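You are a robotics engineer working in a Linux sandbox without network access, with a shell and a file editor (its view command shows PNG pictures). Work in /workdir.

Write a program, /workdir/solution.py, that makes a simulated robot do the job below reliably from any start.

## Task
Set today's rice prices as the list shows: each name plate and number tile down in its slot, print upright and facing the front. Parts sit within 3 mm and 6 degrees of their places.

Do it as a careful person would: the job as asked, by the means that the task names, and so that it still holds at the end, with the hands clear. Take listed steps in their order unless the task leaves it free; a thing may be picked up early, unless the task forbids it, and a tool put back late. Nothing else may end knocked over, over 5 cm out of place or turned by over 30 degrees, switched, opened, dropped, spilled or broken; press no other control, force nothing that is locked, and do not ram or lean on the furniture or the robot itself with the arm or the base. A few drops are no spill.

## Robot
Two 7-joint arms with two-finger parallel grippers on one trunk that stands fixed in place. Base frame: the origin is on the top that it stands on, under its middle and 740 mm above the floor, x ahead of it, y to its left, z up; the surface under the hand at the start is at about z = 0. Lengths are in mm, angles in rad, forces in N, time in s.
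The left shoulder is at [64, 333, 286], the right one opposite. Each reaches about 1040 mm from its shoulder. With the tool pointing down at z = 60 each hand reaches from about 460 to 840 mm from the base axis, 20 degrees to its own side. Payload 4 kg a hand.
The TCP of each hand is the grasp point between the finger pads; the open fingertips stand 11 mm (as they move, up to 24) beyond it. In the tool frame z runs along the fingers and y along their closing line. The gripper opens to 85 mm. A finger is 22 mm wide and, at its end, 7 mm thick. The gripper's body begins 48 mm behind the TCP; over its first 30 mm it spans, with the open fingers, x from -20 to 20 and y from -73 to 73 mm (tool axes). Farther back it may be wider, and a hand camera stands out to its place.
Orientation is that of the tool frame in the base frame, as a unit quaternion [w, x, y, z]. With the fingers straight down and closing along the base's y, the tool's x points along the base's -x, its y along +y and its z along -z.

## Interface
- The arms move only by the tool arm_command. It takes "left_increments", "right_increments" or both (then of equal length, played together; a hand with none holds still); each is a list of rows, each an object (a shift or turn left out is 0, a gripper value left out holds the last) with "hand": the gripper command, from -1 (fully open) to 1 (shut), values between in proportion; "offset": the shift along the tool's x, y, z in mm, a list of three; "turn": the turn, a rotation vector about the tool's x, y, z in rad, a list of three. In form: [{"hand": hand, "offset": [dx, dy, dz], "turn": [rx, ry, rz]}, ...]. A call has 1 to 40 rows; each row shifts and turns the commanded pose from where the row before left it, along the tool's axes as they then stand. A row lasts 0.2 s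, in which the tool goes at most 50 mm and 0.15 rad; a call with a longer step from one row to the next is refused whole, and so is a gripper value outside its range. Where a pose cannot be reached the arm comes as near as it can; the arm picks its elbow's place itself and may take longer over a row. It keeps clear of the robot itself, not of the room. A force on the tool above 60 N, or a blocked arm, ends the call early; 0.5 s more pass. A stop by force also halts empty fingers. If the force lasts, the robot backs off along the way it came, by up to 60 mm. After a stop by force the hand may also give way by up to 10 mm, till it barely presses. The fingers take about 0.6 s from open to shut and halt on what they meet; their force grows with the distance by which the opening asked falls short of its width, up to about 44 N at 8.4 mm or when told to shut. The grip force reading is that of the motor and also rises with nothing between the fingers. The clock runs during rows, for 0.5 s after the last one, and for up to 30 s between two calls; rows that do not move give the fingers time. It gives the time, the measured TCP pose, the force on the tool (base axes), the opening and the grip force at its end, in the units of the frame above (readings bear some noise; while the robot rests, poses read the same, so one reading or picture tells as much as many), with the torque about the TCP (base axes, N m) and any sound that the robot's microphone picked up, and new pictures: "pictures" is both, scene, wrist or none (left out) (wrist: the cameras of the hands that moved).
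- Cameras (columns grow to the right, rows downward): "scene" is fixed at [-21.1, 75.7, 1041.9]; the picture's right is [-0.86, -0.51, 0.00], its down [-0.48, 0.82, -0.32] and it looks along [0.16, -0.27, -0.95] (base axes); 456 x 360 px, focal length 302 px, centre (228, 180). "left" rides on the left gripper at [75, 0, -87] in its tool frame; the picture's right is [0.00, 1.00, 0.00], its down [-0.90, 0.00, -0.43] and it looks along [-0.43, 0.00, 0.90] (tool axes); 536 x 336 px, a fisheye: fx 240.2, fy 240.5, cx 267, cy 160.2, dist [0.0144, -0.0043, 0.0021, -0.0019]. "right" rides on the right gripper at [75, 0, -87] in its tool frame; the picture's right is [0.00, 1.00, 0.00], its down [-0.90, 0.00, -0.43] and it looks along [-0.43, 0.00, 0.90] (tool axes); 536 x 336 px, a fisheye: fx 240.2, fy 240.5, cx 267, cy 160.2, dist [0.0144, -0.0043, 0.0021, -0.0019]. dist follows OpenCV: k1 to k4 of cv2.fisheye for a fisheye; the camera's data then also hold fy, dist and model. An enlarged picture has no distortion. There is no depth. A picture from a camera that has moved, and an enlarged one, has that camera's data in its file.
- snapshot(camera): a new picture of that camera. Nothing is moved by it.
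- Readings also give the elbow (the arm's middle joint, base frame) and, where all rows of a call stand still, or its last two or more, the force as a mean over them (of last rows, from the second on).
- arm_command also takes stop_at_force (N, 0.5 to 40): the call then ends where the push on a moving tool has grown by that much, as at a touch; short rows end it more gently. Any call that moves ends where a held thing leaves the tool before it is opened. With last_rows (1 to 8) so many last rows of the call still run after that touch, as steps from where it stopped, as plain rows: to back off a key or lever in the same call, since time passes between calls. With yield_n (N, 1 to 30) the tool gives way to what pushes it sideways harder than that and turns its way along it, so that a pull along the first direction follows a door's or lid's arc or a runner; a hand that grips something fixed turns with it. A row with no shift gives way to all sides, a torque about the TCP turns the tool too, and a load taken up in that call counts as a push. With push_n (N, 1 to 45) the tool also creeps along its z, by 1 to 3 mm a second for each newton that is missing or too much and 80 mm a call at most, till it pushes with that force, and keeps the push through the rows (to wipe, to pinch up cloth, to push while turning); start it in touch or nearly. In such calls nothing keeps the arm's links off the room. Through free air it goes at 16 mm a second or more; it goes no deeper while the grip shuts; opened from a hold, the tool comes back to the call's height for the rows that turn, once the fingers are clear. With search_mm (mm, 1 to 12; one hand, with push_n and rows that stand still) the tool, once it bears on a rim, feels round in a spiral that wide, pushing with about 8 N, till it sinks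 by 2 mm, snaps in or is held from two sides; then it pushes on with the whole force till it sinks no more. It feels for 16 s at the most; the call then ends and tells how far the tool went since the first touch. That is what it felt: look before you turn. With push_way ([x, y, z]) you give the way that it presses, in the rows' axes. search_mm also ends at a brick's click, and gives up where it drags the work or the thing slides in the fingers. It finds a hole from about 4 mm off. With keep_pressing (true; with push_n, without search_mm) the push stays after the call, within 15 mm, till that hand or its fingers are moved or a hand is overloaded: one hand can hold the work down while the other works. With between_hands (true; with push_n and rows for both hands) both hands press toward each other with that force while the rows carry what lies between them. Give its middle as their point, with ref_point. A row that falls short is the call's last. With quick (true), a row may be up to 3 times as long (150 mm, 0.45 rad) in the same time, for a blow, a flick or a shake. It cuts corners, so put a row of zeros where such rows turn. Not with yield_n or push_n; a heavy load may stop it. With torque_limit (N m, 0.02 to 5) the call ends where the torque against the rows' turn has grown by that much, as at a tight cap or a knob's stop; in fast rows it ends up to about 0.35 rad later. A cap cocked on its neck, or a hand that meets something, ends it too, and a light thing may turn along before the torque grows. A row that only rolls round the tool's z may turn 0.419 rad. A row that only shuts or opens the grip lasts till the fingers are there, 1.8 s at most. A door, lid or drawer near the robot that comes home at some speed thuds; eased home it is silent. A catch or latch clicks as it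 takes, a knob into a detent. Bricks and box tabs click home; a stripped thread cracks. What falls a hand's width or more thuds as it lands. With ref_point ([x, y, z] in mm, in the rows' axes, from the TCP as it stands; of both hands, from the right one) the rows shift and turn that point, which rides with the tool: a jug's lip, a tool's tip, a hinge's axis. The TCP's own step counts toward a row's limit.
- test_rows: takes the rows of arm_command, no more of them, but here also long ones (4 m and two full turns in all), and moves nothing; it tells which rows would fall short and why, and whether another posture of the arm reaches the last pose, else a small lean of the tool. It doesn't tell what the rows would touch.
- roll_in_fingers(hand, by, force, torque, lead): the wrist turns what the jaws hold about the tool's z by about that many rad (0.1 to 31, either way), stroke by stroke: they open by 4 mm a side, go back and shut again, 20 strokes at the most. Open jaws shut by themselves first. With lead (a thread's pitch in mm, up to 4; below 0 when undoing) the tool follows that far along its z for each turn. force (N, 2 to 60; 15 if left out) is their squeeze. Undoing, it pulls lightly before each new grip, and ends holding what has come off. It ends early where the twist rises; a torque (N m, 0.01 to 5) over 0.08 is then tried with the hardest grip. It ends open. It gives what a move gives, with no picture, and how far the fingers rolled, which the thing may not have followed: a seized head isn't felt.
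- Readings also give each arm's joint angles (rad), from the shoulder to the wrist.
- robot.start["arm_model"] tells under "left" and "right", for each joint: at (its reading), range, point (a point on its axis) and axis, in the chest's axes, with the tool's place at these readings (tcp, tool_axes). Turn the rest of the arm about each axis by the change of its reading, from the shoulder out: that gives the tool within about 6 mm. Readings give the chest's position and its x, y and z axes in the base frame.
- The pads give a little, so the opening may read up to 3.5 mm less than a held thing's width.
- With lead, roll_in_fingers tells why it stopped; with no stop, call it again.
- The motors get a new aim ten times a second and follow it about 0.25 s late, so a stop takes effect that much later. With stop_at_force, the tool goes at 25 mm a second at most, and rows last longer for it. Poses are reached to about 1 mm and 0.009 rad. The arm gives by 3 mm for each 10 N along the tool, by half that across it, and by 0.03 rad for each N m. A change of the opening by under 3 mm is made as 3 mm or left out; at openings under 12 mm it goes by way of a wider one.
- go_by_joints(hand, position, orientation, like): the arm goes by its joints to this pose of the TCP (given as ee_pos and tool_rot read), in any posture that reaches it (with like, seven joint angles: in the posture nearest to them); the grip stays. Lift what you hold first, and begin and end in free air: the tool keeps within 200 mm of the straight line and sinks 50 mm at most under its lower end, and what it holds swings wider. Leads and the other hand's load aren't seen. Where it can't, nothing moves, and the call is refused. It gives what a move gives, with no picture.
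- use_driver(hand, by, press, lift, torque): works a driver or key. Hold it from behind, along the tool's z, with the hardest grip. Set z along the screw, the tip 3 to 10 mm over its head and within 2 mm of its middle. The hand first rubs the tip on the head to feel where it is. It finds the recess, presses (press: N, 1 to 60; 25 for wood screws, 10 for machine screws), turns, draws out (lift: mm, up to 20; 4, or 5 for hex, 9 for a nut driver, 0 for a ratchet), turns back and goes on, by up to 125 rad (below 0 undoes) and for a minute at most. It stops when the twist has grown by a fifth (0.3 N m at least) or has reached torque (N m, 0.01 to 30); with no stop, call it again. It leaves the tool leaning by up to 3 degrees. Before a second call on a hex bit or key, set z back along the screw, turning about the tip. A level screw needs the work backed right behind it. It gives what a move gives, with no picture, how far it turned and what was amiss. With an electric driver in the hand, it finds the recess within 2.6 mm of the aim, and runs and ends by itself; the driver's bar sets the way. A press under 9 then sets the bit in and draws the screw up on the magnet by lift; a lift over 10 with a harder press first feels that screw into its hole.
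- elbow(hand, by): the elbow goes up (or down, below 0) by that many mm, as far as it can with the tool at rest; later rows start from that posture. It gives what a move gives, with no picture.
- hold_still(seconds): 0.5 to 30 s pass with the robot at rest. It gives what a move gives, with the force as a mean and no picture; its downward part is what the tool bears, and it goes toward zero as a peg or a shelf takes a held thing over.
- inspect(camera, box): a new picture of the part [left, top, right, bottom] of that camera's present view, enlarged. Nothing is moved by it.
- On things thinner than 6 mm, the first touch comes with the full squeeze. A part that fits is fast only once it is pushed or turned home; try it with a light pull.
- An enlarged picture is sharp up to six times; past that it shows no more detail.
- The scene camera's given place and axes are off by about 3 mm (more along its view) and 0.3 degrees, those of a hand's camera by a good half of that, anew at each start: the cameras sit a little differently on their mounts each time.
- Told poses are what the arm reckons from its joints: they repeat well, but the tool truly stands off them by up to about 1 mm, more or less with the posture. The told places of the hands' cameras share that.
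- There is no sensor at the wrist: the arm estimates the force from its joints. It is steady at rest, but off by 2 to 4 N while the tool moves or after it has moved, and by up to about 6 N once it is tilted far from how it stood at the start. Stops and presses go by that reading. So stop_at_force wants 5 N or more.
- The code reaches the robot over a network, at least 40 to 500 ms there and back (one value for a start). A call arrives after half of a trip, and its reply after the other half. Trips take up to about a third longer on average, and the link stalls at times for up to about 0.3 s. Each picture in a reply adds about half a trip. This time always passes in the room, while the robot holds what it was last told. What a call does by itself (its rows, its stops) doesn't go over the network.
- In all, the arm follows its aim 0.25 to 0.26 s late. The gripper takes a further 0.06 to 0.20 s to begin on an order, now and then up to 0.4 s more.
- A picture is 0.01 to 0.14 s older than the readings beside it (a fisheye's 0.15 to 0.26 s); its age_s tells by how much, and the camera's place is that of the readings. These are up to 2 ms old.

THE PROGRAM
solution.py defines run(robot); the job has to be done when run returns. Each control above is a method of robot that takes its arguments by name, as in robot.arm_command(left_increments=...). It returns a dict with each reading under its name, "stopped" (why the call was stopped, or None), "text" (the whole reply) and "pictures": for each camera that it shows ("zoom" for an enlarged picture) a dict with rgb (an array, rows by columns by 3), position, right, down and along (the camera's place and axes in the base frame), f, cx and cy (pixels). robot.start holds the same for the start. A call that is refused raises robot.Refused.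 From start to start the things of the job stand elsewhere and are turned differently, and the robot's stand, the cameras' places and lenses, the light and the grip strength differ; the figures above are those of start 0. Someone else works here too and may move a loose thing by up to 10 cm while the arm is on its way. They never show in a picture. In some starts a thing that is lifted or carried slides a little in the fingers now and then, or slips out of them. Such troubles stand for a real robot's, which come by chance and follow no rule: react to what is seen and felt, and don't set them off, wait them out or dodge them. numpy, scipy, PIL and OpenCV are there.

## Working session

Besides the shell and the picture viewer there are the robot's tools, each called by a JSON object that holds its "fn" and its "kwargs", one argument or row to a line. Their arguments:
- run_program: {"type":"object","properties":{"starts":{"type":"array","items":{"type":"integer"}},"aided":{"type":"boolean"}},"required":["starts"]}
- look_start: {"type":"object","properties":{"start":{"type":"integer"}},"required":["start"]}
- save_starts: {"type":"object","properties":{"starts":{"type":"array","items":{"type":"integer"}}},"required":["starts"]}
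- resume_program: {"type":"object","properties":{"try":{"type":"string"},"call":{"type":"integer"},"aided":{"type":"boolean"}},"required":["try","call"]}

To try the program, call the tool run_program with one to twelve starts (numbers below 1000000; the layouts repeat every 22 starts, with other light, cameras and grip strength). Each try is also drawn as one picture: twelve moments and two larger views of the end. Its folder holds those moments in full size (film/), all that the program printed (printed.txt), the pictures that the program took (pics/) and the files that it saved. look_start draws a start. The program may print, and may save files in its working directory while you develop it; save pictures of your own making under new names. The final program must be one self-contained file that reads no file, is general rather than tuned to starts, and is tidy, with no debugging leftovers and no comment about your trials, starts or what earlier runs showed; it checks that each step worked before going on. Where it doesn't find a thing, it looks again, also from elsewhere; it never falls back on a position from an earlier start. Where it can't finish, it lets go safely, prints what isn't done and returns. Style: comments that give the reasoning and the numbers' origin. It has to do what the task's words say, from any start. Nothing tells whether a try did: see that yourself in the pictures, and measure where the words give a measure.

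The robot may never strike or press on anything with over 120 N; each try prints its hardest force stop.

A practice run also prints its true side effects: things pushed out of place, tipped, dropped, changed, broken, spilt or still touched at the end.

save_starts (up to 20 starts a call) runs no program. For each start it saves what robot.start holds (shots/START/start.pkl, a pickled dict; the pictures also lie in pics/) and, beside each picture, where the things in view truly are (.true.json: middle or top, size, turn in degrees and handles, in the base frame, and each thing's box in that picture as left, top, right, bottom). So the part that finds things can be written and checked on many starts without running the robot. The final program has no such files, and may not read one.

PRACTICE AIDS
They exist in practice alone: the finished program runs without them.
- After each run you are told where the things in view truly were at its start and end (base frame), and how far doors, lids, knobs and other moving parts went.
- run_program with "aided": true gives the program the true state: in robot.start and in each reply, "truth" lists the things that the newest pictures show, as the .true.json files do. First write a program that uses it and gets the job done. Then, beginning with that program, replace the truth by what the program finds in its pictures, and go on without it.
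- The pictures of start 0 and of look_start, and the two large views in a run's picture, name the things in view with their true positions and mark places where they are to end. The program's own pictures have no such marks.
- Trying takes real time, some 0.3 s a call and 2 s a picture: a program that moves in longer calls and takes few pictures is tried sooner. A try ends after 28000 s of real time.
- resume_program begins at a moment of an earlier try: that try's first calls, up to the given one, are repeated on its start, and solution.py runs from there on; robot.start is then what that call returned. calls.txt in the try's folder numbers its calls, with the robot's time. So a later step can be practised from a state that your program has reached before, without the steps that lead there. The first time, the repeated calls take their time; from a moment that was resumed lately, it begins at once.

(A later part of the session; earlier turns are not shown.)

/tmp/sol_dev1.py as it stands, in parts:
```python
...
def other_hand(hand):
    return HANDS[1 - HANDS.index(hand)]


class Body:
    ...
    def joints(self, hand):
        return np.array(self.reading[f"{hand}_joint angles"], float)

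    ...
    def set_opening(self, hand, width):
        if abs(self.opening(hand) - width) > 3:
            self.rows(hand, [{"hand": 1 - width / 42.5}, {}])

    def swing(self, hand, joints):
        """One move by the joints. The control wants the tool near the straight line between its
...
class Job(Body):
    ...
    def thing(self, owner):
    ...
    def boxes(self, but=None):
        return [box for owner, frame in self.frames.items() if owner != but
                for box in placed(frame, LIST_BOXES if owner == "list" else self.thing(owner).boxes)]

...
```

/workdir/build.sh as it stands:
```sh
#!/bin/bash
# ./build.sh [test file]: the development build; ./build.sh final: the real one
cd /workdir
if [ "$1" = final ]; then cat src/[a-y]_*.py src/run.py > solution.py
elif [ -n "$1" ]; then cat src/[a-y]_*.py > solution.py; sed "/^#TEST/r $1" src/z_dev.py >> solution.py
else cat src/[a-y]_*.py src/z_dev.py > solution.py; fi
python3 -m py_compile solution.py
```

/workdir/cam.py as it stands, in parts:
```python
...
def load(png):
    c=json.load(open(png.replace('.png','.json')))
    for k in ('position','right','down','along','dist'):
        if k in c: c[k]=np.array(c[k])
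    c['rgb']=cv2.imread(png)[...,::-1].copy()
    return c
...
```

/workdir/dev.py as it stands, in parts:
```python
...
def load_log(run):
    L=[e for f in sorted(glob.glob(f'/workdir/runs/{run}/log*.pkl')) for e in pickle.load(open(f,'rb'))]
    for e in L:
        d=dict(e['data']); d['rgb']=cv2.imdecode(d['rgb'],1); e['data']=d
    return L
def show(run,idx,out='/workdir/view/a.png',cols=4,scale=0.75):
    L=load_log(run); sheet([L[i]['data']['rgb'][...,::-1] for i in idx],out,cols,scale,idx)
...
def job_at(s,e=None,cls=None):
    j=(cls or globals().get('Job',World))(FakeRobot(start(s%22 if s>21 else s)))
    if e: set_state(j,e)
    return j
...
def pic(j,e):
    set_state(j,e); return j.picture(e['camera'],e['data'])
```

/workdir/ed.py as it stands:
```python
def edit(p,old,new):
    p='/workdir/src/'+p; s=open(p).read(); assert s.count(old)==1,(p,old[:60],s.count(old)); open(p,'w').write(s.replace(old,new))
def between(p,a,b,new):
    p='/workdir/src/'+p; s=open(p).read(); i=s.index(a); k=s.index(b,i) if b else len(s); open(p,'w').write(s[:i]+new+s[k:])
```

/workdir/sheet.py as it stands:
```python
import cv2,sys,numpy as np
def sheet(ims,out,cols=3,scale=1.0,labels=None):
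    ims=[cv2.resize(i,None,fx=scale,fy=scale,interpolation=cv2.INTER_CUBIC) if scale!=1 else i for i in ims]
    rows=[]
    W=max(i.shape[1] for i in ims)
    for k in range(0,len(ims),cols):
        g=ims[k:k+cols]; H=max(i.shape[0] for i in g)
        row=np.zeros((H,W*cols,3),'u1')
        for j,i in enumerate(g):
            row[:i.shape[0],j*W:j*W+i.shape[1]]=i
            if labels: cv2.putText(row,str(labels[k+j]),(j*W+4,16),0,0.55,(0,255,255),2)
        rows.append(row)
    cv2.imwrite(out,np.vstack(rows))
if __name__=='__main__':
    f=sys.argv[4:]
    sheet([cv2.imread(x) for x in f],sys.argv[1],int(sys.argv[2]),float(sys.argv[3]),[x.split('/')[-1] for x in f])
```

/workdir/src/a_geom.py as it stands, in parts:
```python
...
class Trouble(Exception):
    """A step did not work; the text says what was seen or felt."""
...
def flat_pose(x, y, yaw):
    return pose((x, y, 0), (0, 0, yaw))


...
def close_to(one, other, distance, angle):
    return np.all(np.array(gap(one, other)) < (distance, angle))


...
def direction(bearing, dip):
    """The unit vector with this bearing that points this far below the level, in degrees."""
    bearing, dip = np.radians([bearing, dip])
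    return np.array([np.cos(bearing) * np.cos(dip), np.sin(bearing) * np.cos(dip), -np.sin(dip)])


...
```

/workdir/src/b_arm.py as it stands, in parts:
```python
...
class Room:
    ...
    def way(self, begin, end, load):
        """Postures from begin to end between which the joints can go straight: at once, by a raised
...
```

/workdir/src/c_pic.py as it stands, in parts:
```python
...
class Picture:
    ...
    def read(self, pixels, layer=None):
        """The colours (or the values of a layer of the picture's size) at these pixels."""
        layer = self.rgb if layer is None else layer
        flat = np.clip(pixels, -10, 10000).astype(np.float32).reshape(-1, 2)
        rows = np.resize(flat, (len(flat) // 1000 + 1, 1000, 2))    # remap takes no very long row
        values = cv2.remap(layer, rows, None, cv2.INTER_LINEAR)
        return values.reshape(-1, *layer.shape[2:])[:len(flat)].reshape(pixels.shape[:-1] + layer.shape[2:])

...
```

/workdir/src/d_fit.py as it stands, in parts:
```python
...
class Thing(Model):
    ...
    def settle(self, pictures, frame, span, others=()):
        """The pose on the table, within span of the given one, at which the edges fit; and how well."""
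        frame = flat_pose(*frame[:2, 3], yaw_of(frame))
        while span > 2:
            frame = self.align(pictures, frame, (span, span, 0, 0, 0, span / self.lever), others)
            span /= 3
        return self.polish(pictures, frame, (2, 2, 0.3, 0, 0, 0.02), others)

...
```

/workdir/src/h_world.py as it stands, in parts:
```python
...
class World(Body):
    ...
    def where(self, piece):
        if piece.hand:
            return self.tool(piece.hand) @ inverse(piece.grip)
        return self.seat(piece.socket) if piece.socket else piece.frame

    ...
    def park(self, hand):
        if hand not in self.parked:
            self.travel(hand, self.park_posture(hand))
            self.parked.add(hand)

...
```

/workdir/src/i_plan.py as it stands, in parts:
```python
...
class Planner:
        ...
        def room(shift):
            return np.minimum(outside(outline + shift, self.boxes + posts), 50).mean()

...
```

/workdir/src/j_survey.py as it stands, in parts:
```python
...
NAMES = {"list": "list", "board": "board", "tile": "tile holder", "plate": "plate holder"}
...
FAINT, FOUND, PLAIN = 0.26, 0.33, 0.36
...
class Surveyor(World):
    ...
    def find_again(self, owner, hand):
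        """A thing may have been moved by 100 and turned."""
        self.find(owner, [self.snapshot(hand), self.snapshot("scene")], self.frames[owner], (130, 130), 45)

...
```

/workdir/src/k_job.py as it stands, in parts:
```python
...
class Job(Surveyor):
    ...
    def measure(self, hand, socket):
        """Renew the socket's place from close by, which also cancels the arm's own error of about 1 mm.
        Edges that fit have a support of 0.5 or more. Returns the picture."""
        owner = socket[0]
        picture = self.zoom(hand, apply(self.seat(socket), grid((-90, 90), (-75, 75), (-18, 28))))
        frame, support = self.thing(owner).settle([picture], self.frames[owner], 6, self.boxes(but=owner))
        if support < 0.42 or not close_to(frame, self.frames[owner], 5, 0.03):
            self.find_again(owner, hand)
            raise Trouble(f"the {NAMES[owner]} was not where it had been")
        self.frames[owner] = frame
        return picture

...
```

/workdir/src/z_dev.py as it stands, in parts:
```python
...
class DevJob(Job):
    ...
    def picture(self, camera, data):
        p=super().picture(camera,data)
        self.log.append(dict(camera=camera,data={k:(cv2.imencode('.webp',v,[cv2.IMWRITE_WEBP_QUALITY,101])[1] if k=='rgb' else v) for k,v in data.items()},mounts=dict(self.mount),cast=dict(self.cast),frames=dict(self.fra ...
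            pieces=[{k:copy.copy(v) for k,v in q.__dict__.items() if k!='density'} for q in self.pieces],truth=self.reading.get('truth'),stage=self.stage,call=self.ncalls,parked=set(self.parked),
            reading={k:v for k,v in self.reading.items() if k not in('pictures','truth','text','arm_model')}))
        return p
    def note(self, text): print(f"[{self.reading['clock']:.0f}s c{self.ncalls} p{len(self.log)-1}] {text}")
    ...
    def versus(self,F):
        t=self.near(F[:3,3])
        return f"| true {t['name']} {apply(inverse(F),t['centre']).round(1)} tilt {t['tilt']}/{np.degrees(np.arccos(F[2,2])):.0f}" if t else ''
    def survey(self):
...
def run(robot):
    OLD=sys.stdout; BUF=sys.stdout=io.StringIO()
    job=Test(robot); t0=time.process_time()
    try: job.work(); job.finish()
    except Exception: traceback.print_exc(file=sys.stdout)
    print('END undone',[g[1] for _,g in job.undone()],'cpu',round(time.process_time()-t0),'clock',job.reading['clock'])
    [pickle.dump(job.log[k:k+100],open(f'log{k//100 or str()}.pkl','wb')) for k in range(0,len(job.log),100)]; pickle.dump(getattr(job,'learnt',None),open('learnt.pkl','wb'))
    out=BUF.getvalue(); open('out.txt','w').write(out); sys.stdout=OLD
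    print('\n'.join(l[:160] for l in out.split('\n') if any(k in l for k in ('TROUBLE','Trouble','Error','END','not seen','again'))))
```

View /workdir/view/a.png

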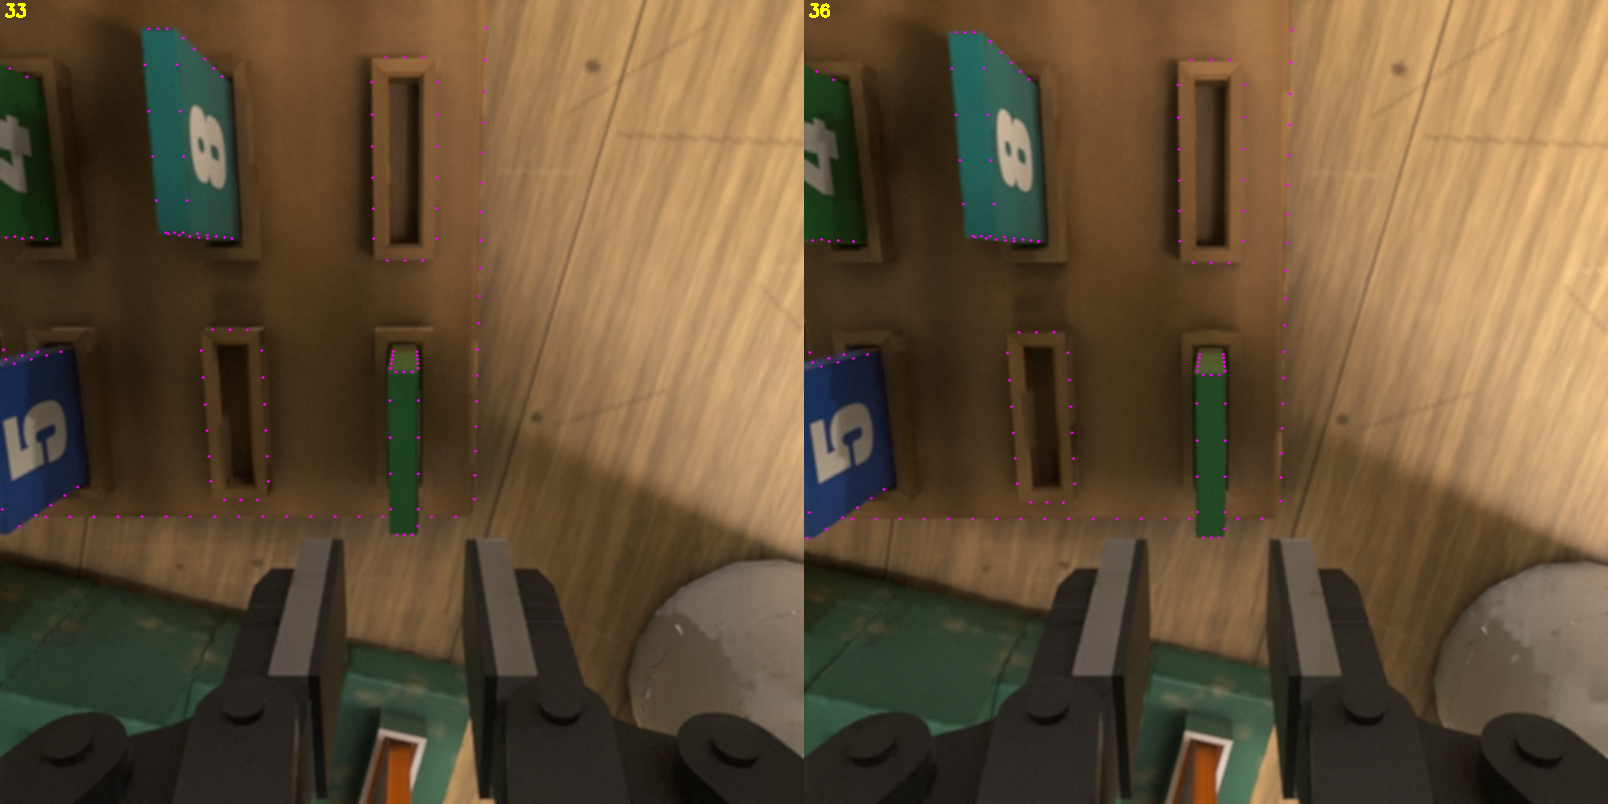

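```bash
cd /workdir && export OMP_NUM_THREADS=1; cat > t43.py <<'EOF'
from dev import *
import re
for run in sys.argv[1:]:
    s=int(run.split('start')[1]); L=load_log(run); out=open(f'runs/{run}/out.txt').read(); res={}
    rng=np.random.default_rng(0)
    for i,o in re.findall(r"p(\d+)\] measure \('(\w+)'",out):
        e=L[int(i)]; j=job_at(s,e); p=pic(j,e); T=j.thing(o)
        sup=T.settle([p],j.frames[o],6,j.boxes(but=o))[1]; fs=[]
        for b,d,y in zip(rng.uniform(0,360,10),rng.uniform(10,100,10),rng.normal(size=10)*0.05):
            G=j.frames[o]@flat_pose(*(direction(b,0)[:2]*d),y); F,f=T.settle([p],G,6,j.boxes(but=o))
            if close_to(F,G,5,0.03): fs.append(f)
        res.setdefault(o,[[],[]]); res[o][0].append(sup); res[o][1]+=fs
    for o,(a,b) in res.items(): print(run,o,'true',np.sort(a)[:3],'false',len(b),np.sort(b)[-4:],flush=True)
EOF
(python3 t43.py 014_start10 014_start2 & python3 t43.py 014_start11 012_start1; wait)
```

```text
014_start10 plate true [0.51 0.57 0.67] false 4 [0.21 0.21 0.3  0.43]
014_start10 board true [0.67 0.69 0.71] false 17 [0.16 0.18 0.21 0.45]
014_start10 tile true [0.45 0.47 0.48] false 16 [0.27 0.27 0.28 0.3 ]
014_start11 plate true [0.62 0.62 0.66] false 11 [0.31 0.34 0.36 0.39]
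014_start11 board true [0.7  0.71 0.73] false 26 [0.18 0.19 0.23 0.33]
014_start11 tile true [0.64 0.65 0.67] false 20 [0.28 0.29 0.29 0.48]
014_start2 plate true [0.51 0.64 0.64] false 10 [0.19 0.21 0.23 0.27]
014_start2 board true [0.67 0.69 0.72] false 25 [0.18 0.26 0.3  0.39]
014_start2 tile true [0.53 0.56 0.59] false 21 [0.26 0.28 0.29 0.36]
012_start1 plate true [0.49 0.61 0.64] false 6 [0.18 0.24 0.27 0.38]
012_start1 board true [0.69 0.74 0.75] false 25 [0.17 0.2  0.24 0.62]
012_start1 tile true [0.49 0.54 0.59] false 18 [0.26 0.27 0.3  0.31]
```

```bash
cd /workdir && cat > /tmp/e1.py <<'EOF'
from ed import *
edit('k_job.py','''        Edges that fit have a support of 0.5 or more. Returns the picture."""''','''        Edges that fit have a support of 0.5 or more, but for deep shade; in doubt, wide views have to
        agree. Returns the picture."""''')
edit('k_job.py','''        if support < 0.42 or not close_to(frame, self.frames[owner], 5, 0.03):
            self.find_again(owner, hand)
            raise Trouble(f"the {NAMES[owner]} was not where it had been")
''','''        if support < 0.5 or not close_to(frame, self.frames[owner], 5, 0.03):
            self.find_again(owner, hand)
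            if support < FAINT or not close_to(frame, self.frames[owner], 5, 0.03):
                raise Trouble(f"the {NAMES[owner]} was not where it had been")
''')
edit('z_dev.py','np.arccos(F[2,2])','np.arccos(np.clip(F[2,2],-1,1))')
edit('z_dev.py',"'not seen','again'","'not seen','looking again','TEST'")
EOF
python3 /tmp/e1.py; cat > exp/drops.py <<'EOF'
class Drops(DevJob):
    """opens the fingers at a random point of the carry for some pieces; falsifies the holders' places once"""
    def survey(self):
        super().survey()
        self.rng=np.random.default_rng(int(abs(self.frames['tile'][0,3])*10)); self.todo={self.wanted[k] for k in self.rng.choice(12,4,replace=False)}
        self.fake={self.wanted[3]:1,self.wanted[4]:1}
    def take(self,piece,c):
        super().take(piece,c)
    def place(self,piece,goal):
        if self.fake.pop(piece,0) and piece.socket and FAKE:
            o=piece.socket[0]; d=direction(self.rng.uniform(0,360),0)*self.rng.uniform(20,100); self.note(f'TEST fake {o} by {d}')
            self.frames[o]=self.frames[o]@flat_pose(d[0],d[1],self.rng.normal()*0.15)
        super().place(piece,goal)
    def put(self,piece,c):
        if piece in self.todo:
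            self.todo.remove(piece); part=np.clip(self.rng.uniform(-0.1,1.1),0,1); h=c.hand
            self.park(other_hand(h))
            W=self.room(h).way(self.joints(h),c.posture,self.load(h)); x=part*(len(W)-1); k=min(int(x),len(W)-2)
            for q in W[1:k+1]+[W[k]+(W[k+1]-W[k])*(x-k)]:
                if np.abs(q-self.joints(h)).max()>0.02: self.swing(h,q)
            self.note(f'TEST drop {piece} at {self.where(piece)[:3,3]} part {part:.2f}')
            self.set_opening(h,16)
        super().put(piece,c)
Test=Drops; FAKE=True
EOF
./build.sh exp/drops.py && echo ok
```

```text
ok
```

{"fn": "run_program", "kwargs": {
  "starts": [12,15,16],
  "aided": true
}}

```text
start 12: the program ran to its end; ended at 2501 s after 1033 calls; force stops 0; side effects: none; picture: runs/015_start12/film.png
truly, at the start (base frame, mm): red rice plate middle [329.0, 574.0, 48.0], turned -116.0 degrees; white rice plate middle [278.0, 598.0, 48.0], turned -116.0 degrees; brown rice plate middle [276.0, 466.0, 48.0], turned -116.0 degrees; sticky rice plate middle [226.0, 490.0, 48.0], turned -116.0 degrees; number five tile middle [231.0, 43.0, 48.0], turned -82.0 degrees; number two tile middle [182.0, 36.0, 48.0], turned -82.0 degrees; number four tile middle [132.0, 29.0, 48.0], turned -82.0 degrees; number four tile middle [241.0, -26.0, 48.0], turned -82.0 degrees; number eight tile middle [192.0, -33.0, 48.0], turned -82.0 degrees; number seven tile middle [143.0, -41.0, 48.0], turned -82.0 degrees; number six tile middle [252.0, -96.0, 48.0], turned -82.0 degrees; number six tile middle [153.0, -110.0, 48.0], turned -82.0 degrees; box lid middle [550.0, 546.0, 67.0], turned -103.0 degrees; right clip middle [528.0, 450.0, 53.0], turned to -0.0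 degrees (shut 0.0, open 100.0); clip box middle [550.0, 546.0, 32.0], turned -103.0 degrees; left clip middle [572.0, 642.0, 53.0], turned to -0.0 degrees (shut 0.0, open 100.0)
truly, at the end (base frame, mm): red rice plate middle [351.0, 570.0, 48.0], turned -119.0 degrees; white rice plate middle [318.0, 569.0, 38.0], turned -119.0 degrees; brown rice plate middle [202.0, 296.0, 74.0], turned -95.0 degrees; sticky rice plate middle [157.0, 299.0, 50.0], turned -95.0 degrees; number five tile middle [240.0, 198.0, 98.0], turned -94.0 degrees; number two tile middle [145.0, 152.0, 50.0], turned -95.0 degrees; number four tile middle [191.0, 149.0, 74.0], turned -95.0 degrees; number four tile middle [236.0, 144.0, 98.0], turned -95.0 degrees; number eight tile middle [282.0, 141.0, 122.0], turned -95.0 degrees; number seven tile middle [149.0, 206.0, 50.0], turned -95.0 degrees; number six tile middle [287.0, 195.0, 122.0], turned -94.0 degrees; number six tile middle [195.0, 202.0, 74.0], turned -95.0 degrees; rice price list middle [551.0, 196.0, 173.0], turned -93.0 degrees; right clip middle [528.0, 450.0, 53.0], turned to -0.0 degrees (shut 0.0, open 100.0); plate holder middle [293.0, 534.0, 15.0], turned -119.0 degrees; box lid middle [550.0, 546.0, 67.0], turned -103.0 degrees
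truly, parts that move: right clip turns from 0 (shut) to 100 (open) degrees: -0 at the start, -0 to -0 on the way, -0 at the end; left clip turns from 0 (shut) to 100 (open) degrees: -0 at the start, -0 to -0 on the way, -0 at the end
3 389.13 174.11] part 0.62
[146s c60 p12] TROUBLE plate from seat 2: it slipped out of the fingers
[264s c107 p26] TROUBLE plate from seat 2: no grip gets at it, and it cannot be dragged out
[264s c107 p26] TROUBLE plate from seat 2: no grip gets at it, and it cannot be dragged out
[264s c107 p26] TROUBLE plate from seat 2: no grip gets at it, and it cannot be dragged out
[363s c142 p30] TEST drop tile from seat 4 at [166.14 100.48 129.41] part 0.54
[364s c143 p30] TROUBLE tile from seat 4: it slipped out of the fingers
[628s c245 p46] TEST fake plate by [-73.2   -1.25  -0.  ]
[634s c250 p49] TROUBLE plate from seat 4: the plate holder was not where it had been
[668s c268 p52] TEST fake tile by [-90.45 -18.75  -0.  ]
[679s c274 p55] TROUBLE tile from seat 3: the tile holder was not where it had been
[782s c326 p62] TEST drop plate from seat 1 at [284.31 583.99 130.88] part 0.04
[783s c327 p62] TROUBLE plate from seat 1: it slipped out of the fingers
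[823s c347 p68] TROUBLE plate from seat 1: no grip gets at it
[872s c362 p69] TEST drop tile from seat 7 at [243.56 179.72 170.66] part 0.86
[874s c363 p69] TROUBLE tile from seat 7: it slipped out of the fingers
[1128s c476 p95] TROUBLE plate from seat 3: the plate holder was not where it had been
[1181s c505 p110] TROUBLE plate from seat 3: the plate holder was not where it had been
[1235s c534 p125] TROUBLE plate from seat 3: the plate holder was not where it had been
tile from seat 3: it is not seen to stand right
[1544s c654 p157] TROUBLE plate from seat 2: it is lost and not to be seen
[1774s c757 p183] TROUBLE plate from seat 1: the fingers missed it
[1823s c779 p189] TROUBLE plate from seat 1: no grip gets at it, and it cannot be dragged out
[1823s c779 p189] TROUBLE plate from seat 1: no grip gets at it, and it cannot be dragged out
[1823s c779 p189] TROUBLE plate from seat 1: no grip gets at it, and it cannot be dragged out
[1902s c809 p204] TROUBLE plate from seat 3: the plate holder was not where it had been
[1957s c838 p219] TROUBLE plate from seat 3: the plate holder was not where it had been
[2013s c867 p234] TROUBLE plate from seat 3: the plate holder was not where it had been
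[2352s c984 p255] TROUBLE plate from seat 2: the right hand stays 34.2 mm and 0.004 rad off its aim
[2396s c1004 p258] TROUBLE plate from seat 1: the fingers met something on their way to it
    if self.reading['clock']>LIMIT: raise RuntimeError('time limit')
RuntimeError: time limit
END undone [6, 9] cpu 675 clock 2501.0

start 15: the program ran to its end; ended at 1309 s after 506 calls; force stops 0; side effects: none; picture: runs/015_start15/film.png
truly, at the start (base frame, mm): red rice plate middle [208.0, 81.0, 48.0], turned -110.0 degrees; white rice plate middle [156.0, 100.0, 48.0], turned -110.0 degrees; brown rice plate middle [168.0, -32.0, 48.0], turned -110.0 degrees; sticky rice plate middle [115.0, -13.0, 48.0], turned -110.0 degrees; number five tile middle [349.0, -497.0, 48.0], turned -121.0 degrees; number two tile middle [306.0, -472.0, 48.0], turned -121.0 degrees; number four tile middle [263.0, -446.0, 48.0], turned -121.0 degrees; number four tile middle [313.0, -557.0, 48.0], turned -121.0 degrees; number eight tile middle [270.0, -532.0, 48.0], turned -121.0 degrees; number seven tile middle [227.0, -506.0, 48.0], turned -121.0 degrees; number six tile middle [277.0, -618.0, 48.0], turned -121.0 degrees; number six tile middle [191.0, -566.0, 48.0], turned -121.0 degrees; right clip middle [570.0, -9.0, 53.0], turned to -0.0 degrees (shut 0.0, open 100.0); box lid middle [589.0, 88.0, 67.0], turned -101.0 degrees; rice price list middle [523.0, -267.0, 173.0], turned -95.0 degrees; clip box middle [589.0, 88.0, 32.0], turned -101.0 degrees
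truly, at the end (base frame, mm): red rice plate middle [341.0, -178.0, 122.0], turned -93.0 degrees; white rice plate middle [295.0, -176.0, 98.0], turned -93.0 degrees; brown rice plate middle [249.0, -174.0, 74.0], turned -93.0 degrees; sticky rice plate middle [203.0, -171.0, 50.0], turned -93.0 degrees; number five tile middle [291.0, -268.0, 98.0], turned -93.0 degrees; number two tile middle [195.0, -318.0, 50.0], turned -93.0 degrees; number four tile middle [242.0, -321.0, 74.0], turned -93.0 degrees; number four tile middle [389.0, -323.0, 6.0], turned -176.0 degrees; number eight tile middle [333.0, -325.0, 122.0], turned -93.0 degrees; number seven tile middle [198.0, -264.0, 50.0], turned -93.0 degrees; number six tile middle [244.0, -266.0, 74.0], turned -93.0 degrees; number six tile middle [336.0, -271.0, 122.0], turned -93.0 degrees; number three tile middle [234.0, -592.0, 48.0], turned -121.0 degrees; digit holder middle [269.0, -532.0, 15.0], turned -121.0 degrees; flour carton middle [539.0, 328.0, 45.0], turned -94.0 degrees
truly, parts that move: right clip turns from 0 (shut) to 100 (open) degrees: -0 at the start, -0 to -0 on the way, -0 at the end; left clip turns from 0 (shut) to 100 (open) degrees: -0 at the start, -0 to -0 on the way, -0 at the end
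[215s c94 p18] TEST drop tile from seat 4 at [ 281.22 -482.97  158.3 ] part 0.17
[217s c95 p18] TROUBLE tile from seat 4: it slipped out of the fingers
[423s c165 p29] TROUBLE tile from seat 4: it did not go into the socket
[468s c184 p32] TEST fake plate by [-68.41  46.8   -0.  ]
[494s c197 p39] TROUBLE plate from seat 4: the plate holder was not where it had been
[530s c215 p42] TEST fake tile by [  7.56 -91.38  -0.  ]
[551s c224 p45] TROUBLE tile from seat 9: the tile holder was not where it had been
[675s c278 p52] TEST drop plate from seat 1 at [ 293.52 -142.34  176.15] part 0.93
[676s c279 p52] TROUBLE plate from seat 1: it slipped out of the fingers
[745s c304 p59] TROUBLE plate from seat 1: it was not where it had been
[907s c376 p72] TEST drop tile from seat 8 at [ 334.86 -443.7   150.19] part 0.40
[908s c377 p72] TROUBLE tile from seat 8: it slipped out of the fingers
[946s c395 p77] TROUBLE tile from seat 8: no grip gets at it, and it cannot be dragged out
[946s c395 p77] TROUBLE tile from seat 8: no grip gets at it, and it cannot be dragged out
[946s c395 p77] TROUBLE tile from seat 8: no grip gets at it, and it cannot be dragged out
[1038s c425 p83] TEST drop tile from seat 3 at [ 254.49 -524.71  145.4 ] part 0.22
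[1039s c426 p83] TROUBLE tile from seat 3: it slipped out of the fingers
[1198s c494 p99] TROUBLE tile from seat 8: no grip gets at it, and it cannot be dragged out
[1198s c494 p99] TROUBLE tile from seat 8: no grip gets at it, and it cannot be dragged out
[1198s c494 p99] TROUBLE tile from seat 8: no grip gets at it, and it cannot be dragged out
[1230s c497 p100] TROUBLE tile from seat 8: no grip gets at it, and it cannot be dragged out
[1230s c497 p100] TROUBLE tile from seat 8: no grip gets at it, and it cannot be dragged out
[1230s c497 p100] TROUBLE tile from seat 8: no grip gets at it, and it cannot be dragged out
[1263s c500 p101] TROUBLE tile from seat 8: no grip gets at it, and it cannot be dragged out
[1263s c500 p101] TROUBLE tile from seat 8: no grip gets at it, and it cannot be dragged out
[1263s c500 p101] TROUBLE tile from seat 8: no grip gets at it, and it cannot be dragged out
END undone [8] cpu 291 clock 1308.5

start 16: the program ran to its end; ended at 1112 s after 547 calls; force stops 0; side effects: none; picture: runs/015_start16/film.png
truly, at the start (base frame, mm): red rice plate middle [184.0, 135.0, 48.0], turned -64.0 degrees; white rice plate middle [134.0, 110.0, 48.0], turned -64.0 degrees; brown rice plate middle [237.0, 27.0, 48.0], turned -64.0 degrees; sticky rice plate middle [187.0, 2.0, 48.0], turned -64.0 degrees; number five tile middle [381.0, -409.0, 48.0], turned -97.0 degrees; number two tile middle [331.0, -403.0, 48.0], turned -97.0 degrees; number four tile middle [281.0, -396.0, 48.0], turned -97.0 degrees; number four tile middle [372.0, -479.0, 48.0], turned -97.0 degrees; number eight tile middle [322.0, -472.0, 48.0], turned -97.0 degrees; number seven tile middle [272.0, -466.0, 48.0], turned -97.0 degrees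; number six tile middle [362.0, -548.0, 48.0], turned -97.0 degrees; number six tile middle [263.0, -535.0, 48.0], turned -97.0 degrees; number three tile middle [313.0, -542.0, 48.0], turned -97.0 degrees; rice price list middle [582.0, -250.0, 173.0], turned -96.0 degrees; right clip middle [564.0, 54.0, 53.0], turned to -0.0 degrees (shut 0.0, open 100.0); digit holder middle [322.0, -472.0, 15.0], turned -97.0 degrees
truly, at the end (base frame, mm): red rice plate middle [356.0, -140.0, 122.0], turned -86.0 degrees; white rice plate middle [309.0, -143.0, 98.0], turned -87.0 degrees; brown rice plate middle [264.0, -146.0, 74.0], turned -86.0 degrees; sticky rice plate middle [218.0, -149.0, 50.0], turned -86.0 degrees; number five tile middle [316.0, -236.0, 98.0], turned -86.0 degrees; number two tile middle [226.0, -296.0, 50.0], turned -86.0 degrees; number four tile middle [319.0, -290.0, 98.0], turned -86.0 degrees; number four tile middle [273.0, -293.0, 74.0], turned -87.0 degrees; number eight tile middle [365.0, -286.0, 122.0], turned -86.0 degrees; number seven tile middle [224.0, -241.0, 50.0], turned -86.0 degrees; number six tile middle [269.0, -238.0, 74.0], turned -87.0 degrees; number six tile middle [361.0, -233.0, 122.0], turned -86.0 degrees; number three tile middle [312.0, -541.0, 48.0], turned -98.0 degrees; flour carton middle [495.0, 385.0, 45.0], turned -87.0 degrees; digit holder middle [321.0, -472.0, 15.0], turned -98.0 degrees
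truly, parts that move: right clip turns from 0 (shut) to 100 (open) degrees: -0 at the start, -0 to -0 on the way, -0 at the end; left clip turns from 0 (shut) to 100 (open) degrees: -0 at the start, -0 to -0 on the way, -0 at the end
[137s c75 p15] TEST drop tile from seat 2 at [ 218.51 -220.66  131.91] part 0.94
[139s c76 p15] TROUBLE tile from seat 2: it slipped out of the fingers
[327s c170 p32] TEST fake plate by [ 31.5  -15.07  -0.  ]
[330s c175 p35] TROUBLE plate from seat 4: the plate holder was not where it had been
[357s c194 p38] TEST fake tile by [21.62 14.31 -0.  ]
[377s c203 p41] TROUBLE tile from seat 9: the tile holder was not where it had been
[395s c213 p42] TEST drop tile from seat 9 at [ 342.73 -304.59  166.67] part 0.64
[396s c214 p42] TROUBLE tile from seat 9: it slipped out of the fingers
[754s c371 p68] TROUBLE tile from seat 1: it was not where it had been
[861s c424 p78] TEST drop plate from seat 3 at [304.74  10.47 167.46] part 0.48
[863s c425 p78] TROUBLE plate from seat 3: it slipped out of the fingers
[999s c495 p91] TEST drop tile from seat 5 at [ 322.13 -471.8   128.71] part 0.00
[1001s c496 p91] TROUBLE tile from seat 5: it slipped out of the fingers
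END undone [] cpu 142 clock 1112.2
```

```bash
cd /workdir && grep -v "feel short\|  top \|insert True\|\] measure\|  fit " runs/015_start12/out.txt | cut -c1-210 | awk '!/^(plate|tile) from/' | head -120
```

```text
[105s c48 p11] survey [('list', array([548.41, 196.46,   0.21, -93.54])), ('board', array([220.37, 236.85,   0.08, -94.67])), ('tile', array([190.47, -32.88,  -0.55, -81.92])), ('plate', array([ 277.18,  531.34
[105s c48 p11] mounts ['[-0.5 -0.2 -0.8] [0. 0. 0.]', '[-1.1 -0.8 -1.7] [ 0.1 -0.  -0. ]']
[105s c48 p11] --- take plate from seat 2 left cost 8.5 grip at [-2.  0. 20.] way [ 0.34  0.   -0.94] closing [0. 1. 0.]
[145s c59 p12] TEST drop plate from seat 2 at [281.43 389.13 174.11] part 0.62
[146s c60 p12]    CALL arm_command: it slipped out of the fingers
[146s c60 p12] TROUBLE plate from seat 2: it slipped out of the fingers
[146s c60 p12] SEARCH from [281.4  389.41 174.01]
[187s c79 p18]   best_pose near [265.4  401.41  25.  ] n 3: 0.20 at [251.55 385.42  15.66] up [-0.    0.9  -0.43] | true sticky rice plate [ 0.3 -0.4 -1.6] tilt 118/116
[230s c94 p21]   best_pose near [216.4  408.41  18.  ] n 3: 0.28 at [251.28 387.37  19.2 ] up [-0.01  0.79 -0.61] | true sticky rice plate [ 0.8 -2.4  2.2] tilt 118/128
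[264s c107 p26]   best_pose near [342.4  324.41  60.  ] n 3: 0.51 at [251.63 386.58  15.91] up [0.02 0.88 0.47] | true sticky rice plate [-0.3 -0.1  0.4] tilt 118/62
[264s c107 p26] LOCATED None against [ 0. 19. 21. 19.] | true sticky rice plate [-0.3  0.1 -0.4] tilt 118/118
[264s c107 p26] TROUBLE plate from seat 2: no grip gets at it, and it cannot be dragged out
[264s c107 p26] TROUBLE plate from seat 2: no grip gets at it, and it cannot be dragged out
[264s c107 p26] TROUBLE plate from seat 2: no grip gets at it, and it cannot be dragged out
[264s c107 p26] --- take tile from seat 2 right cost 2.9 grip at [ 0.  0. 20.] way [ 0.  0. -1.] closing [-0. -1.  0.]
[323s c121 p27] put ('board', 1) right
[338s c131 p29] --- take tile from seat 4 right cost 0.8 grip at [ 0.  0. 20.] way [ 0.  0. -1.] closing [0. 1. 0.]
[363s c142 p30] TEST drop tile from seat 4 at [166.14 100.48 129.41] part 0.54
[364s c143 p30]    CALL arm_command: it slipped out of the fingers
[364s c143 p30] TROUBLE tile from seat 4: it slipped out of the fingers
[364s c143 p30] SEARCH from [166.14 100.38 129.61]
[414s c162 p36]   best_pose near [164.14 -27.62  67.  ] n 3: 0.73 at [163.97 -50.88  29.84] up [0.26 0.97 0.03] | true number two tile [-0.9  0.4 -0.4] tilt 88/88
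[414s c162 p36] LOCATED None against [ 0. 36.  0. 36.] | true number two tile [-0.9  0.4 -0.4] tilt 88/88
[414s c162 p36] --- take tile from seat 4 right cost 21.0 grip at [ 5. 19.  0.] way [-0.21 -0.98  0.  ] closing [ 0.  0. -1.]
[461s c171 p37] SHOW
[489s c182 p38]   gauged True ['left'] [ 0.7 -1.7  0. ] [0.  0.  1.1] against [ 0. 54. 14. 54.] | true number two tile [-1.6  1.8 -0.3] tilt 94/94
[489s c182 p38] HAND OVER
[512s c189 p38]    CALL go_by_joints: it found no way there; nothing moved
[534s c199 p40]   gauged True ('left', 'right') [-1.6  2.2  0. ] [0.  0.  1.6] against [ 0. 54. 14. 54.] | true number two tile [-0.  -0.6  0.3] tilt 67/66
[550s c206 p41]   gauged True ['right'] [0.4 0.  0.1] [-0.  -0.1 -0. ] against [ 0. 54. 14. 54.] | true number two tile [-0.1 -0.6  0.5] tilt 66/67
[550s c206 p41] put ('board', 11) left
   reply arm_command stopped in row 3 (left hand): it sank and bears again, or is held from two sides; the commanded pose is now the measured one ['the left tool went since the first touch: [1.0, 1.3, -9.6]', '
[580s c220 p43] --- take tile from seat 4 right cost 1.2 grip at [ 0.  0. 20.] way [ 0.  0. -1.] closing [0. 1. 0.]
[615s c235 p44] put ('board', 2) right
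[628s c245 p46] TEST fake plate by [-73.2   -1.25  -0.  ]
[628s c245 p46] --- take plate from seat 4 right cost 4.9 grip at [ 4.  0. 18.] way [-0.64  0.   -0.77] closing [0. 1. 0.]
[634s c250 p49] TROUBLE plate from seat 4: the plate holder was not where it had been
[634s c250 p49] --- take plate from seat 4 right cost 3.7 grip at [ 3.  0. 19.] way [-0.5   0.   -0.87] closing [0. 1. 0.]
[651s c258 p50] put ('board', 3) right
[668s c268 p52] TEST fake tile by [-90.45 -18.75  -0.  ]
[668s c268 p52] --- take tile from seat 3 right cost 5.8 grip at [ 0.  3. 24.] way [ 0.   -0.26 -0.97] closing [1. 0. 0.]
[679s c274 p55] TROUBLE tile from seat 3: the tile holder was not where it had been
[679s c274 p55] --- take tile from seat 3 right cost 2.5 grip at [-1.  0. 20.] way [ 0.17  0.   -0.98] closing [0. 1. 0.]
[700s c283 p56] put ('board', 4) right
[716s c293 p58] --- take tile from seat 1 right cost 2.7 grip at [-7.  0. 20.] way [ 0.17  0.   -0.98] closing [0. 1. 0.]
[733s c302 p59] put ('board', 5) right
   reply arm_command stopped in row 3 (right hand): it sank and bears again, or is held from two sides; the commanded pose is now the measured one ['the right tool went since the first touch: [1.0, -0.6, -9.1]'
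[752s c314 p61] --- take plate from seat 1 left cost 6.2 grip at [ 1.  0. 20.] way [-0.17  0.   -0.98] closing [0. 1. 0.]
[782s c326 p62] TEST drop plate from seat 1 at [284.31 583.99 130.88] part 0.04
[783s c327 p62]    CALL arm_command: it slipped out of the fingers
[783s c327 p62] TROUBLE plate from seat 1: it slipped out of the fingers
[783s c327 p62] SEARCH from [284.41 584.09 130.78]
[823s c347 p68]   best_pose near [303.41 554.09  74.  ] n 3: 0.71 at [301.15 568.14  37.88] up [0.   0.84 0.54] | true white rice plate [ 0.7  0.4 -0.4] tilt 57/57
[823s c347 p68] LOCATED None against [ 0. 40. 28. 40.] | true white rice plate [-0.7 -0.4 -0.4] tilt 57/57
[823s c347 p68] TROUBLE plate from seat 1: no grip gets at it
[823s c347 p68] --- take tile from seat 7 right cost 1.3 grip at [ 0.  0. 20.] way [ 0.  0. -1.] closing [0. 1. 0.]
[872s c362 p69] TEST drop tile from seat 7 at [243.56 179.72 170.66] part 0.86
[874s c363 p69]    CALL arm_command: it slipped out of the fingers
[874s c363 p69] TROUBLE tile from seat 7: it slipped out of the fingers
[874s c363 p69] SEARCH from [243.56 179.62 170.56]
[915s c382 p75]   best_pose near [213.56 191.62 116.  ] n 3: 0.68 at [212.06 186.16  96.62] up [-0.06  0.9  -0.43] | true number five tile [ 1.1 -0.2  0.9] tilt 65/115
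[928s c385 p76] LOCATED None against [ 0. 72.  0. 72.] | true number five tile [ 1.1 -0.2  0.9] tilt 65/115
[928s c385 p76] --- take tile from seat 7 right cost 12.8 grip at [ 0. 22.  8.] way [-0.   -0.97  0.26] closing [-1.  0.  0.]
[970s c398 p77] SHOW
[982s c403 p78]   gauged True ['left'] [ 0.  -0.7  1.8] [   0.  -180.    -0.1] against [ 0. 90. 14. 90.] | true number five tile [-0.   1.1  0.4] tilt 75/74
[982s c403 p78] HAND OVER
[1016s c416 p80]   gauged True ('left', 'right') [ 0.   3.7 -0.8] [1.8 0.  0. ] against [ 0. 90. 14. 90.] | true number five tile [-0.5 -3.1  0.8] tilt 48/49
[1031s c423 p81]   gauged True ['right'] [0.1 0.  0.7] [ 0.  -0.3  0. ] against [ 0. 90. 14. 90.] | true number five tile [-0.2 -1.   0.2] tilt 49/49
[1031s c423 p81] put ('board', 7) left
[1045s c428 p81]    CALL go_by_joints: it found no way there; nothing moved
[1067s c441 p83] --- take tile from seat 8 left cost 0.9 grip at [ 1. -0. 20.] way [-0.17  0.   -0.98] closing [-0. -1.  0.]
[1090s c451 p84] put ('board', 8) left
[1101s c459 p86] --- take plate from seat 3 left cost 4.3 grip at [ 0.  0. 36.] way [ 0.  0. -1.] closing [0. 1. 0.]
[1128s c476 p95] TROUBLE plate from seat 3: the plate holder was not where it had been
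[1128s c476 p95] --- take plate from seat 3 left cost 4.3 grip at [-1.  0. 36.] way [ 0.17  0.   -0.98] closing [0. 1. 0.]
[1181s c505 p110] TROUBLE plate from seat 3: the plate holder was not where it had been
[1181s c505 p110] --- take plate from seat 3 left cost 4.3 grip at [ 0.  0. 36.] way [ 0.  0. -1.] closing [0. 1. 0.]
[1235s c534 p125] TROUBLE plate from seat 3: the plate holder was not where it had been
[1235s c534 p125] --- take tile from seat 9 left cost 0.9 grip at [ 1. -0. 20.] way [-0.17  0.   -0.98] closing [-0. -1.  0.]
[1260s c543 p126] put ('board', 10) left
   reply arm_command None ['the left tool went since the first touch: [0.7, 1.2, 0.0]']
[1295s c556 p128] --- take tile from seat 5 left cost 0.8 grip at [ 1. -0. 20.] way [-0.17  0.   -0.98] closing [-0. -1.  0.]
[1312s c566 p129] put ('board', 11) left
[1324s c574 p131] check
[1355s c590 p135] DRAG left by [25.98 15.   -0.  ] way [-0.11 -0.28 -0.95] | true sticky rice plate [-0.3  0.1 -0.4] tilt 118/118
[1400s c597 p135] SEARCH from [277.61 401.58  15.91]
[1452s c616 p141]   best_pose near [254.61 399.58  25.  ] n 3: 0.19 at [305.33 508.42  82.73] up [-1.    0.02  0.03] | true white rice plate [47.1 20.9 62.6] tilt 57/88
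[1478s c625 p144]   best_pose near [296.61 497.58  74.  ] n 3: 0.21 at [302.27 529.87  79.74] up [-0.26 -0.62 -0.74] | true white rice plate [-32.9  39.8  35. ] tilt 57/138
[1526s c646 p153]   best_pose near [303.61 392.58   4.  ] n 3: 0.16 at [260.78 393.31  26.04] up [0.13 0.97 0.23] | true sticky rice plate [-8.6 -9.5 -7.9] tilt 114/77
[1544s c654 p157] TROUBLE plate from seat 2: it is lost and not to be seen
[1544s c654 p157] SEARCH from [193.92 202.38  73.78]
[1586s c675 p163]   best_pose near [268.92 375.38  39.  ] n 3: 0.23 at [272.11 370.09  23.93] up [-0.3   0.95  0.01] | true sticky rice plate [17.6 -4.8 -7.6] tilt 114/90
[1614s c686 p166]   best_pose near [156.92 186.38  67.  ] n 3: 0.31 at [192.69 202.56  73.97] up [ 0.01 -0.11  0.99] | true number six tile [-0.5 -0.4 -0. ] tilt 5/6
[1671s c718 p179]   best_pose near [198.92 207.38  88.  ] n 3: 0.40 at [192.28 202.11  73.9 ] up [-0.01  0.1   1.  ] | true number six tile [0.1 0.7 0. ] tilt 5/6
[1671s c718 p179] LOCATED None against [ 0. 54. 10. 48.] | true number six tile [0.1 0.7 0. ] tilt 5/6
[1671s c718 p179] --- take tile from seat 3 right cost 5.0 grip at [ 1.  0. 36.] way [-0.17  0.   -0.98] closing [0. 1. 0.]
[1707s c730 p180] put ('board', 4) right
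[1721s c740 p182] --- take plate from seat 1 left cost 18.9 grip at [-43. -17.   0.] way [-0.06  1.    0.  ] closing [ 0.  0. -1.]
[1774s c757 p183] TROUBLE plate from seat 1: the fingers missed it
[1774s c757 p183] SEARCH from [301.15 568.14  37.88]
[1823s c779 p189]   best_pose near [306.15 566.14  39.  ] n 3: 0.73 at [313.78 572.34  37.85] up [-0.01  0.84  0.55] | true white rice plate [ 0.7  0.2 -0. ] tilt 57/57
[1823s c779 p189] LOCATED None against [ 0. 40. 28. 40.] | true white rice plate [-0.7 -0.2 -0. ] tilt 57/57
[1823s c779 p189] TROUBLE plate from seat 1: no grip gets at it, and it cannot be dragged out
[1823s c779 p189] TROUBLE plate from seat 1: no grip gets at it, and it cannot be dragged out
[1823s c779 p189] TROUBLE plate from seat 1: no grip gets at it, and it cannot be dragged out
[1823s c779 p189] --- take plate from seat 3 left cost 4.4 grip at [ 0.  0. 36.] way [ 0.  0. -1.] closing [0. 1. 0.]
[1902s c809 p204] TROUBLE plate from seat 3: the plate holder was not where it had been
[1902s c809 p204] --- take plate from seat 3 left cost 5.2 grip at [ 0.  0. 36.] way [ 0.  0. -1.] closing [0. 1. 0.]
[1957s c838 p219] TROUBLE plate from seat 3: the plate holder was not where it had been
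[1957s c838 p219] --- take plate from seat 3 left cost 4.3 grip at [ 0.  0. 36.] way [ 0.  0. -1.] closing [0. 1. 0.]
[2013s c867 p234] TROUBLE plate from seat 3: the plate holder was not where it had been
[2013s c867 p234] check
[2071s c886 p238] SEARCH from [277.61 401.58  15.91]
[2114s c907 p244]   best_pose near [261.61 399.58  25.  ] n 3: 0.36 at [264.44 382.9   18.09] up [-0.    0.96  0.27] | true sticky rice plate [-0.4 -3.5  1.2] tilt 115/74
[2114s c907 p244] LOCATED None against [ 4. 28. 10. 28.] | true sticky rice plate [-0.4  3.5 -1.2] tilt 115/106
[2114s c907 p244] DRAG left by [-169.14   61.56   -0.  ] way [-0.33 -0.34 -0.88] | true sticky rice plate [-0.4  3.5 -1.2] tilt 115/106
[2172s c916 p244] SEARCH from [ 95.3  444.46  18.09]
[2214s c935 p250]   best_pose near [142.3  435.46   4.  ] n 3: 0.57 at [128.07 429.16   3.1 ] up [-0.    1.   -0.03] | true sticky rice plate [0.3 0.9 0.8] tilt 90/92
[2214s c935 p250] LOCATED None against [ 0. 54. 42. 54.] | true sticky rice plate [ 0.3 -0.5 -0.8] tilt 90/90
[2214s c935 p250] --- take plate from seat 2 left cost 19.0 grip at [ 55. -19.   0.] way [-0.71  0.71  0.  ] closing [0. 0. 1.]
```

```bash
cd /workdir && python3 -c "
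from dev import *
show('015_start12',[16,17,18,24,25,26,66,67,68,81,94,95],cols=4,scale=0.75)"
```

```text
(no output)
```

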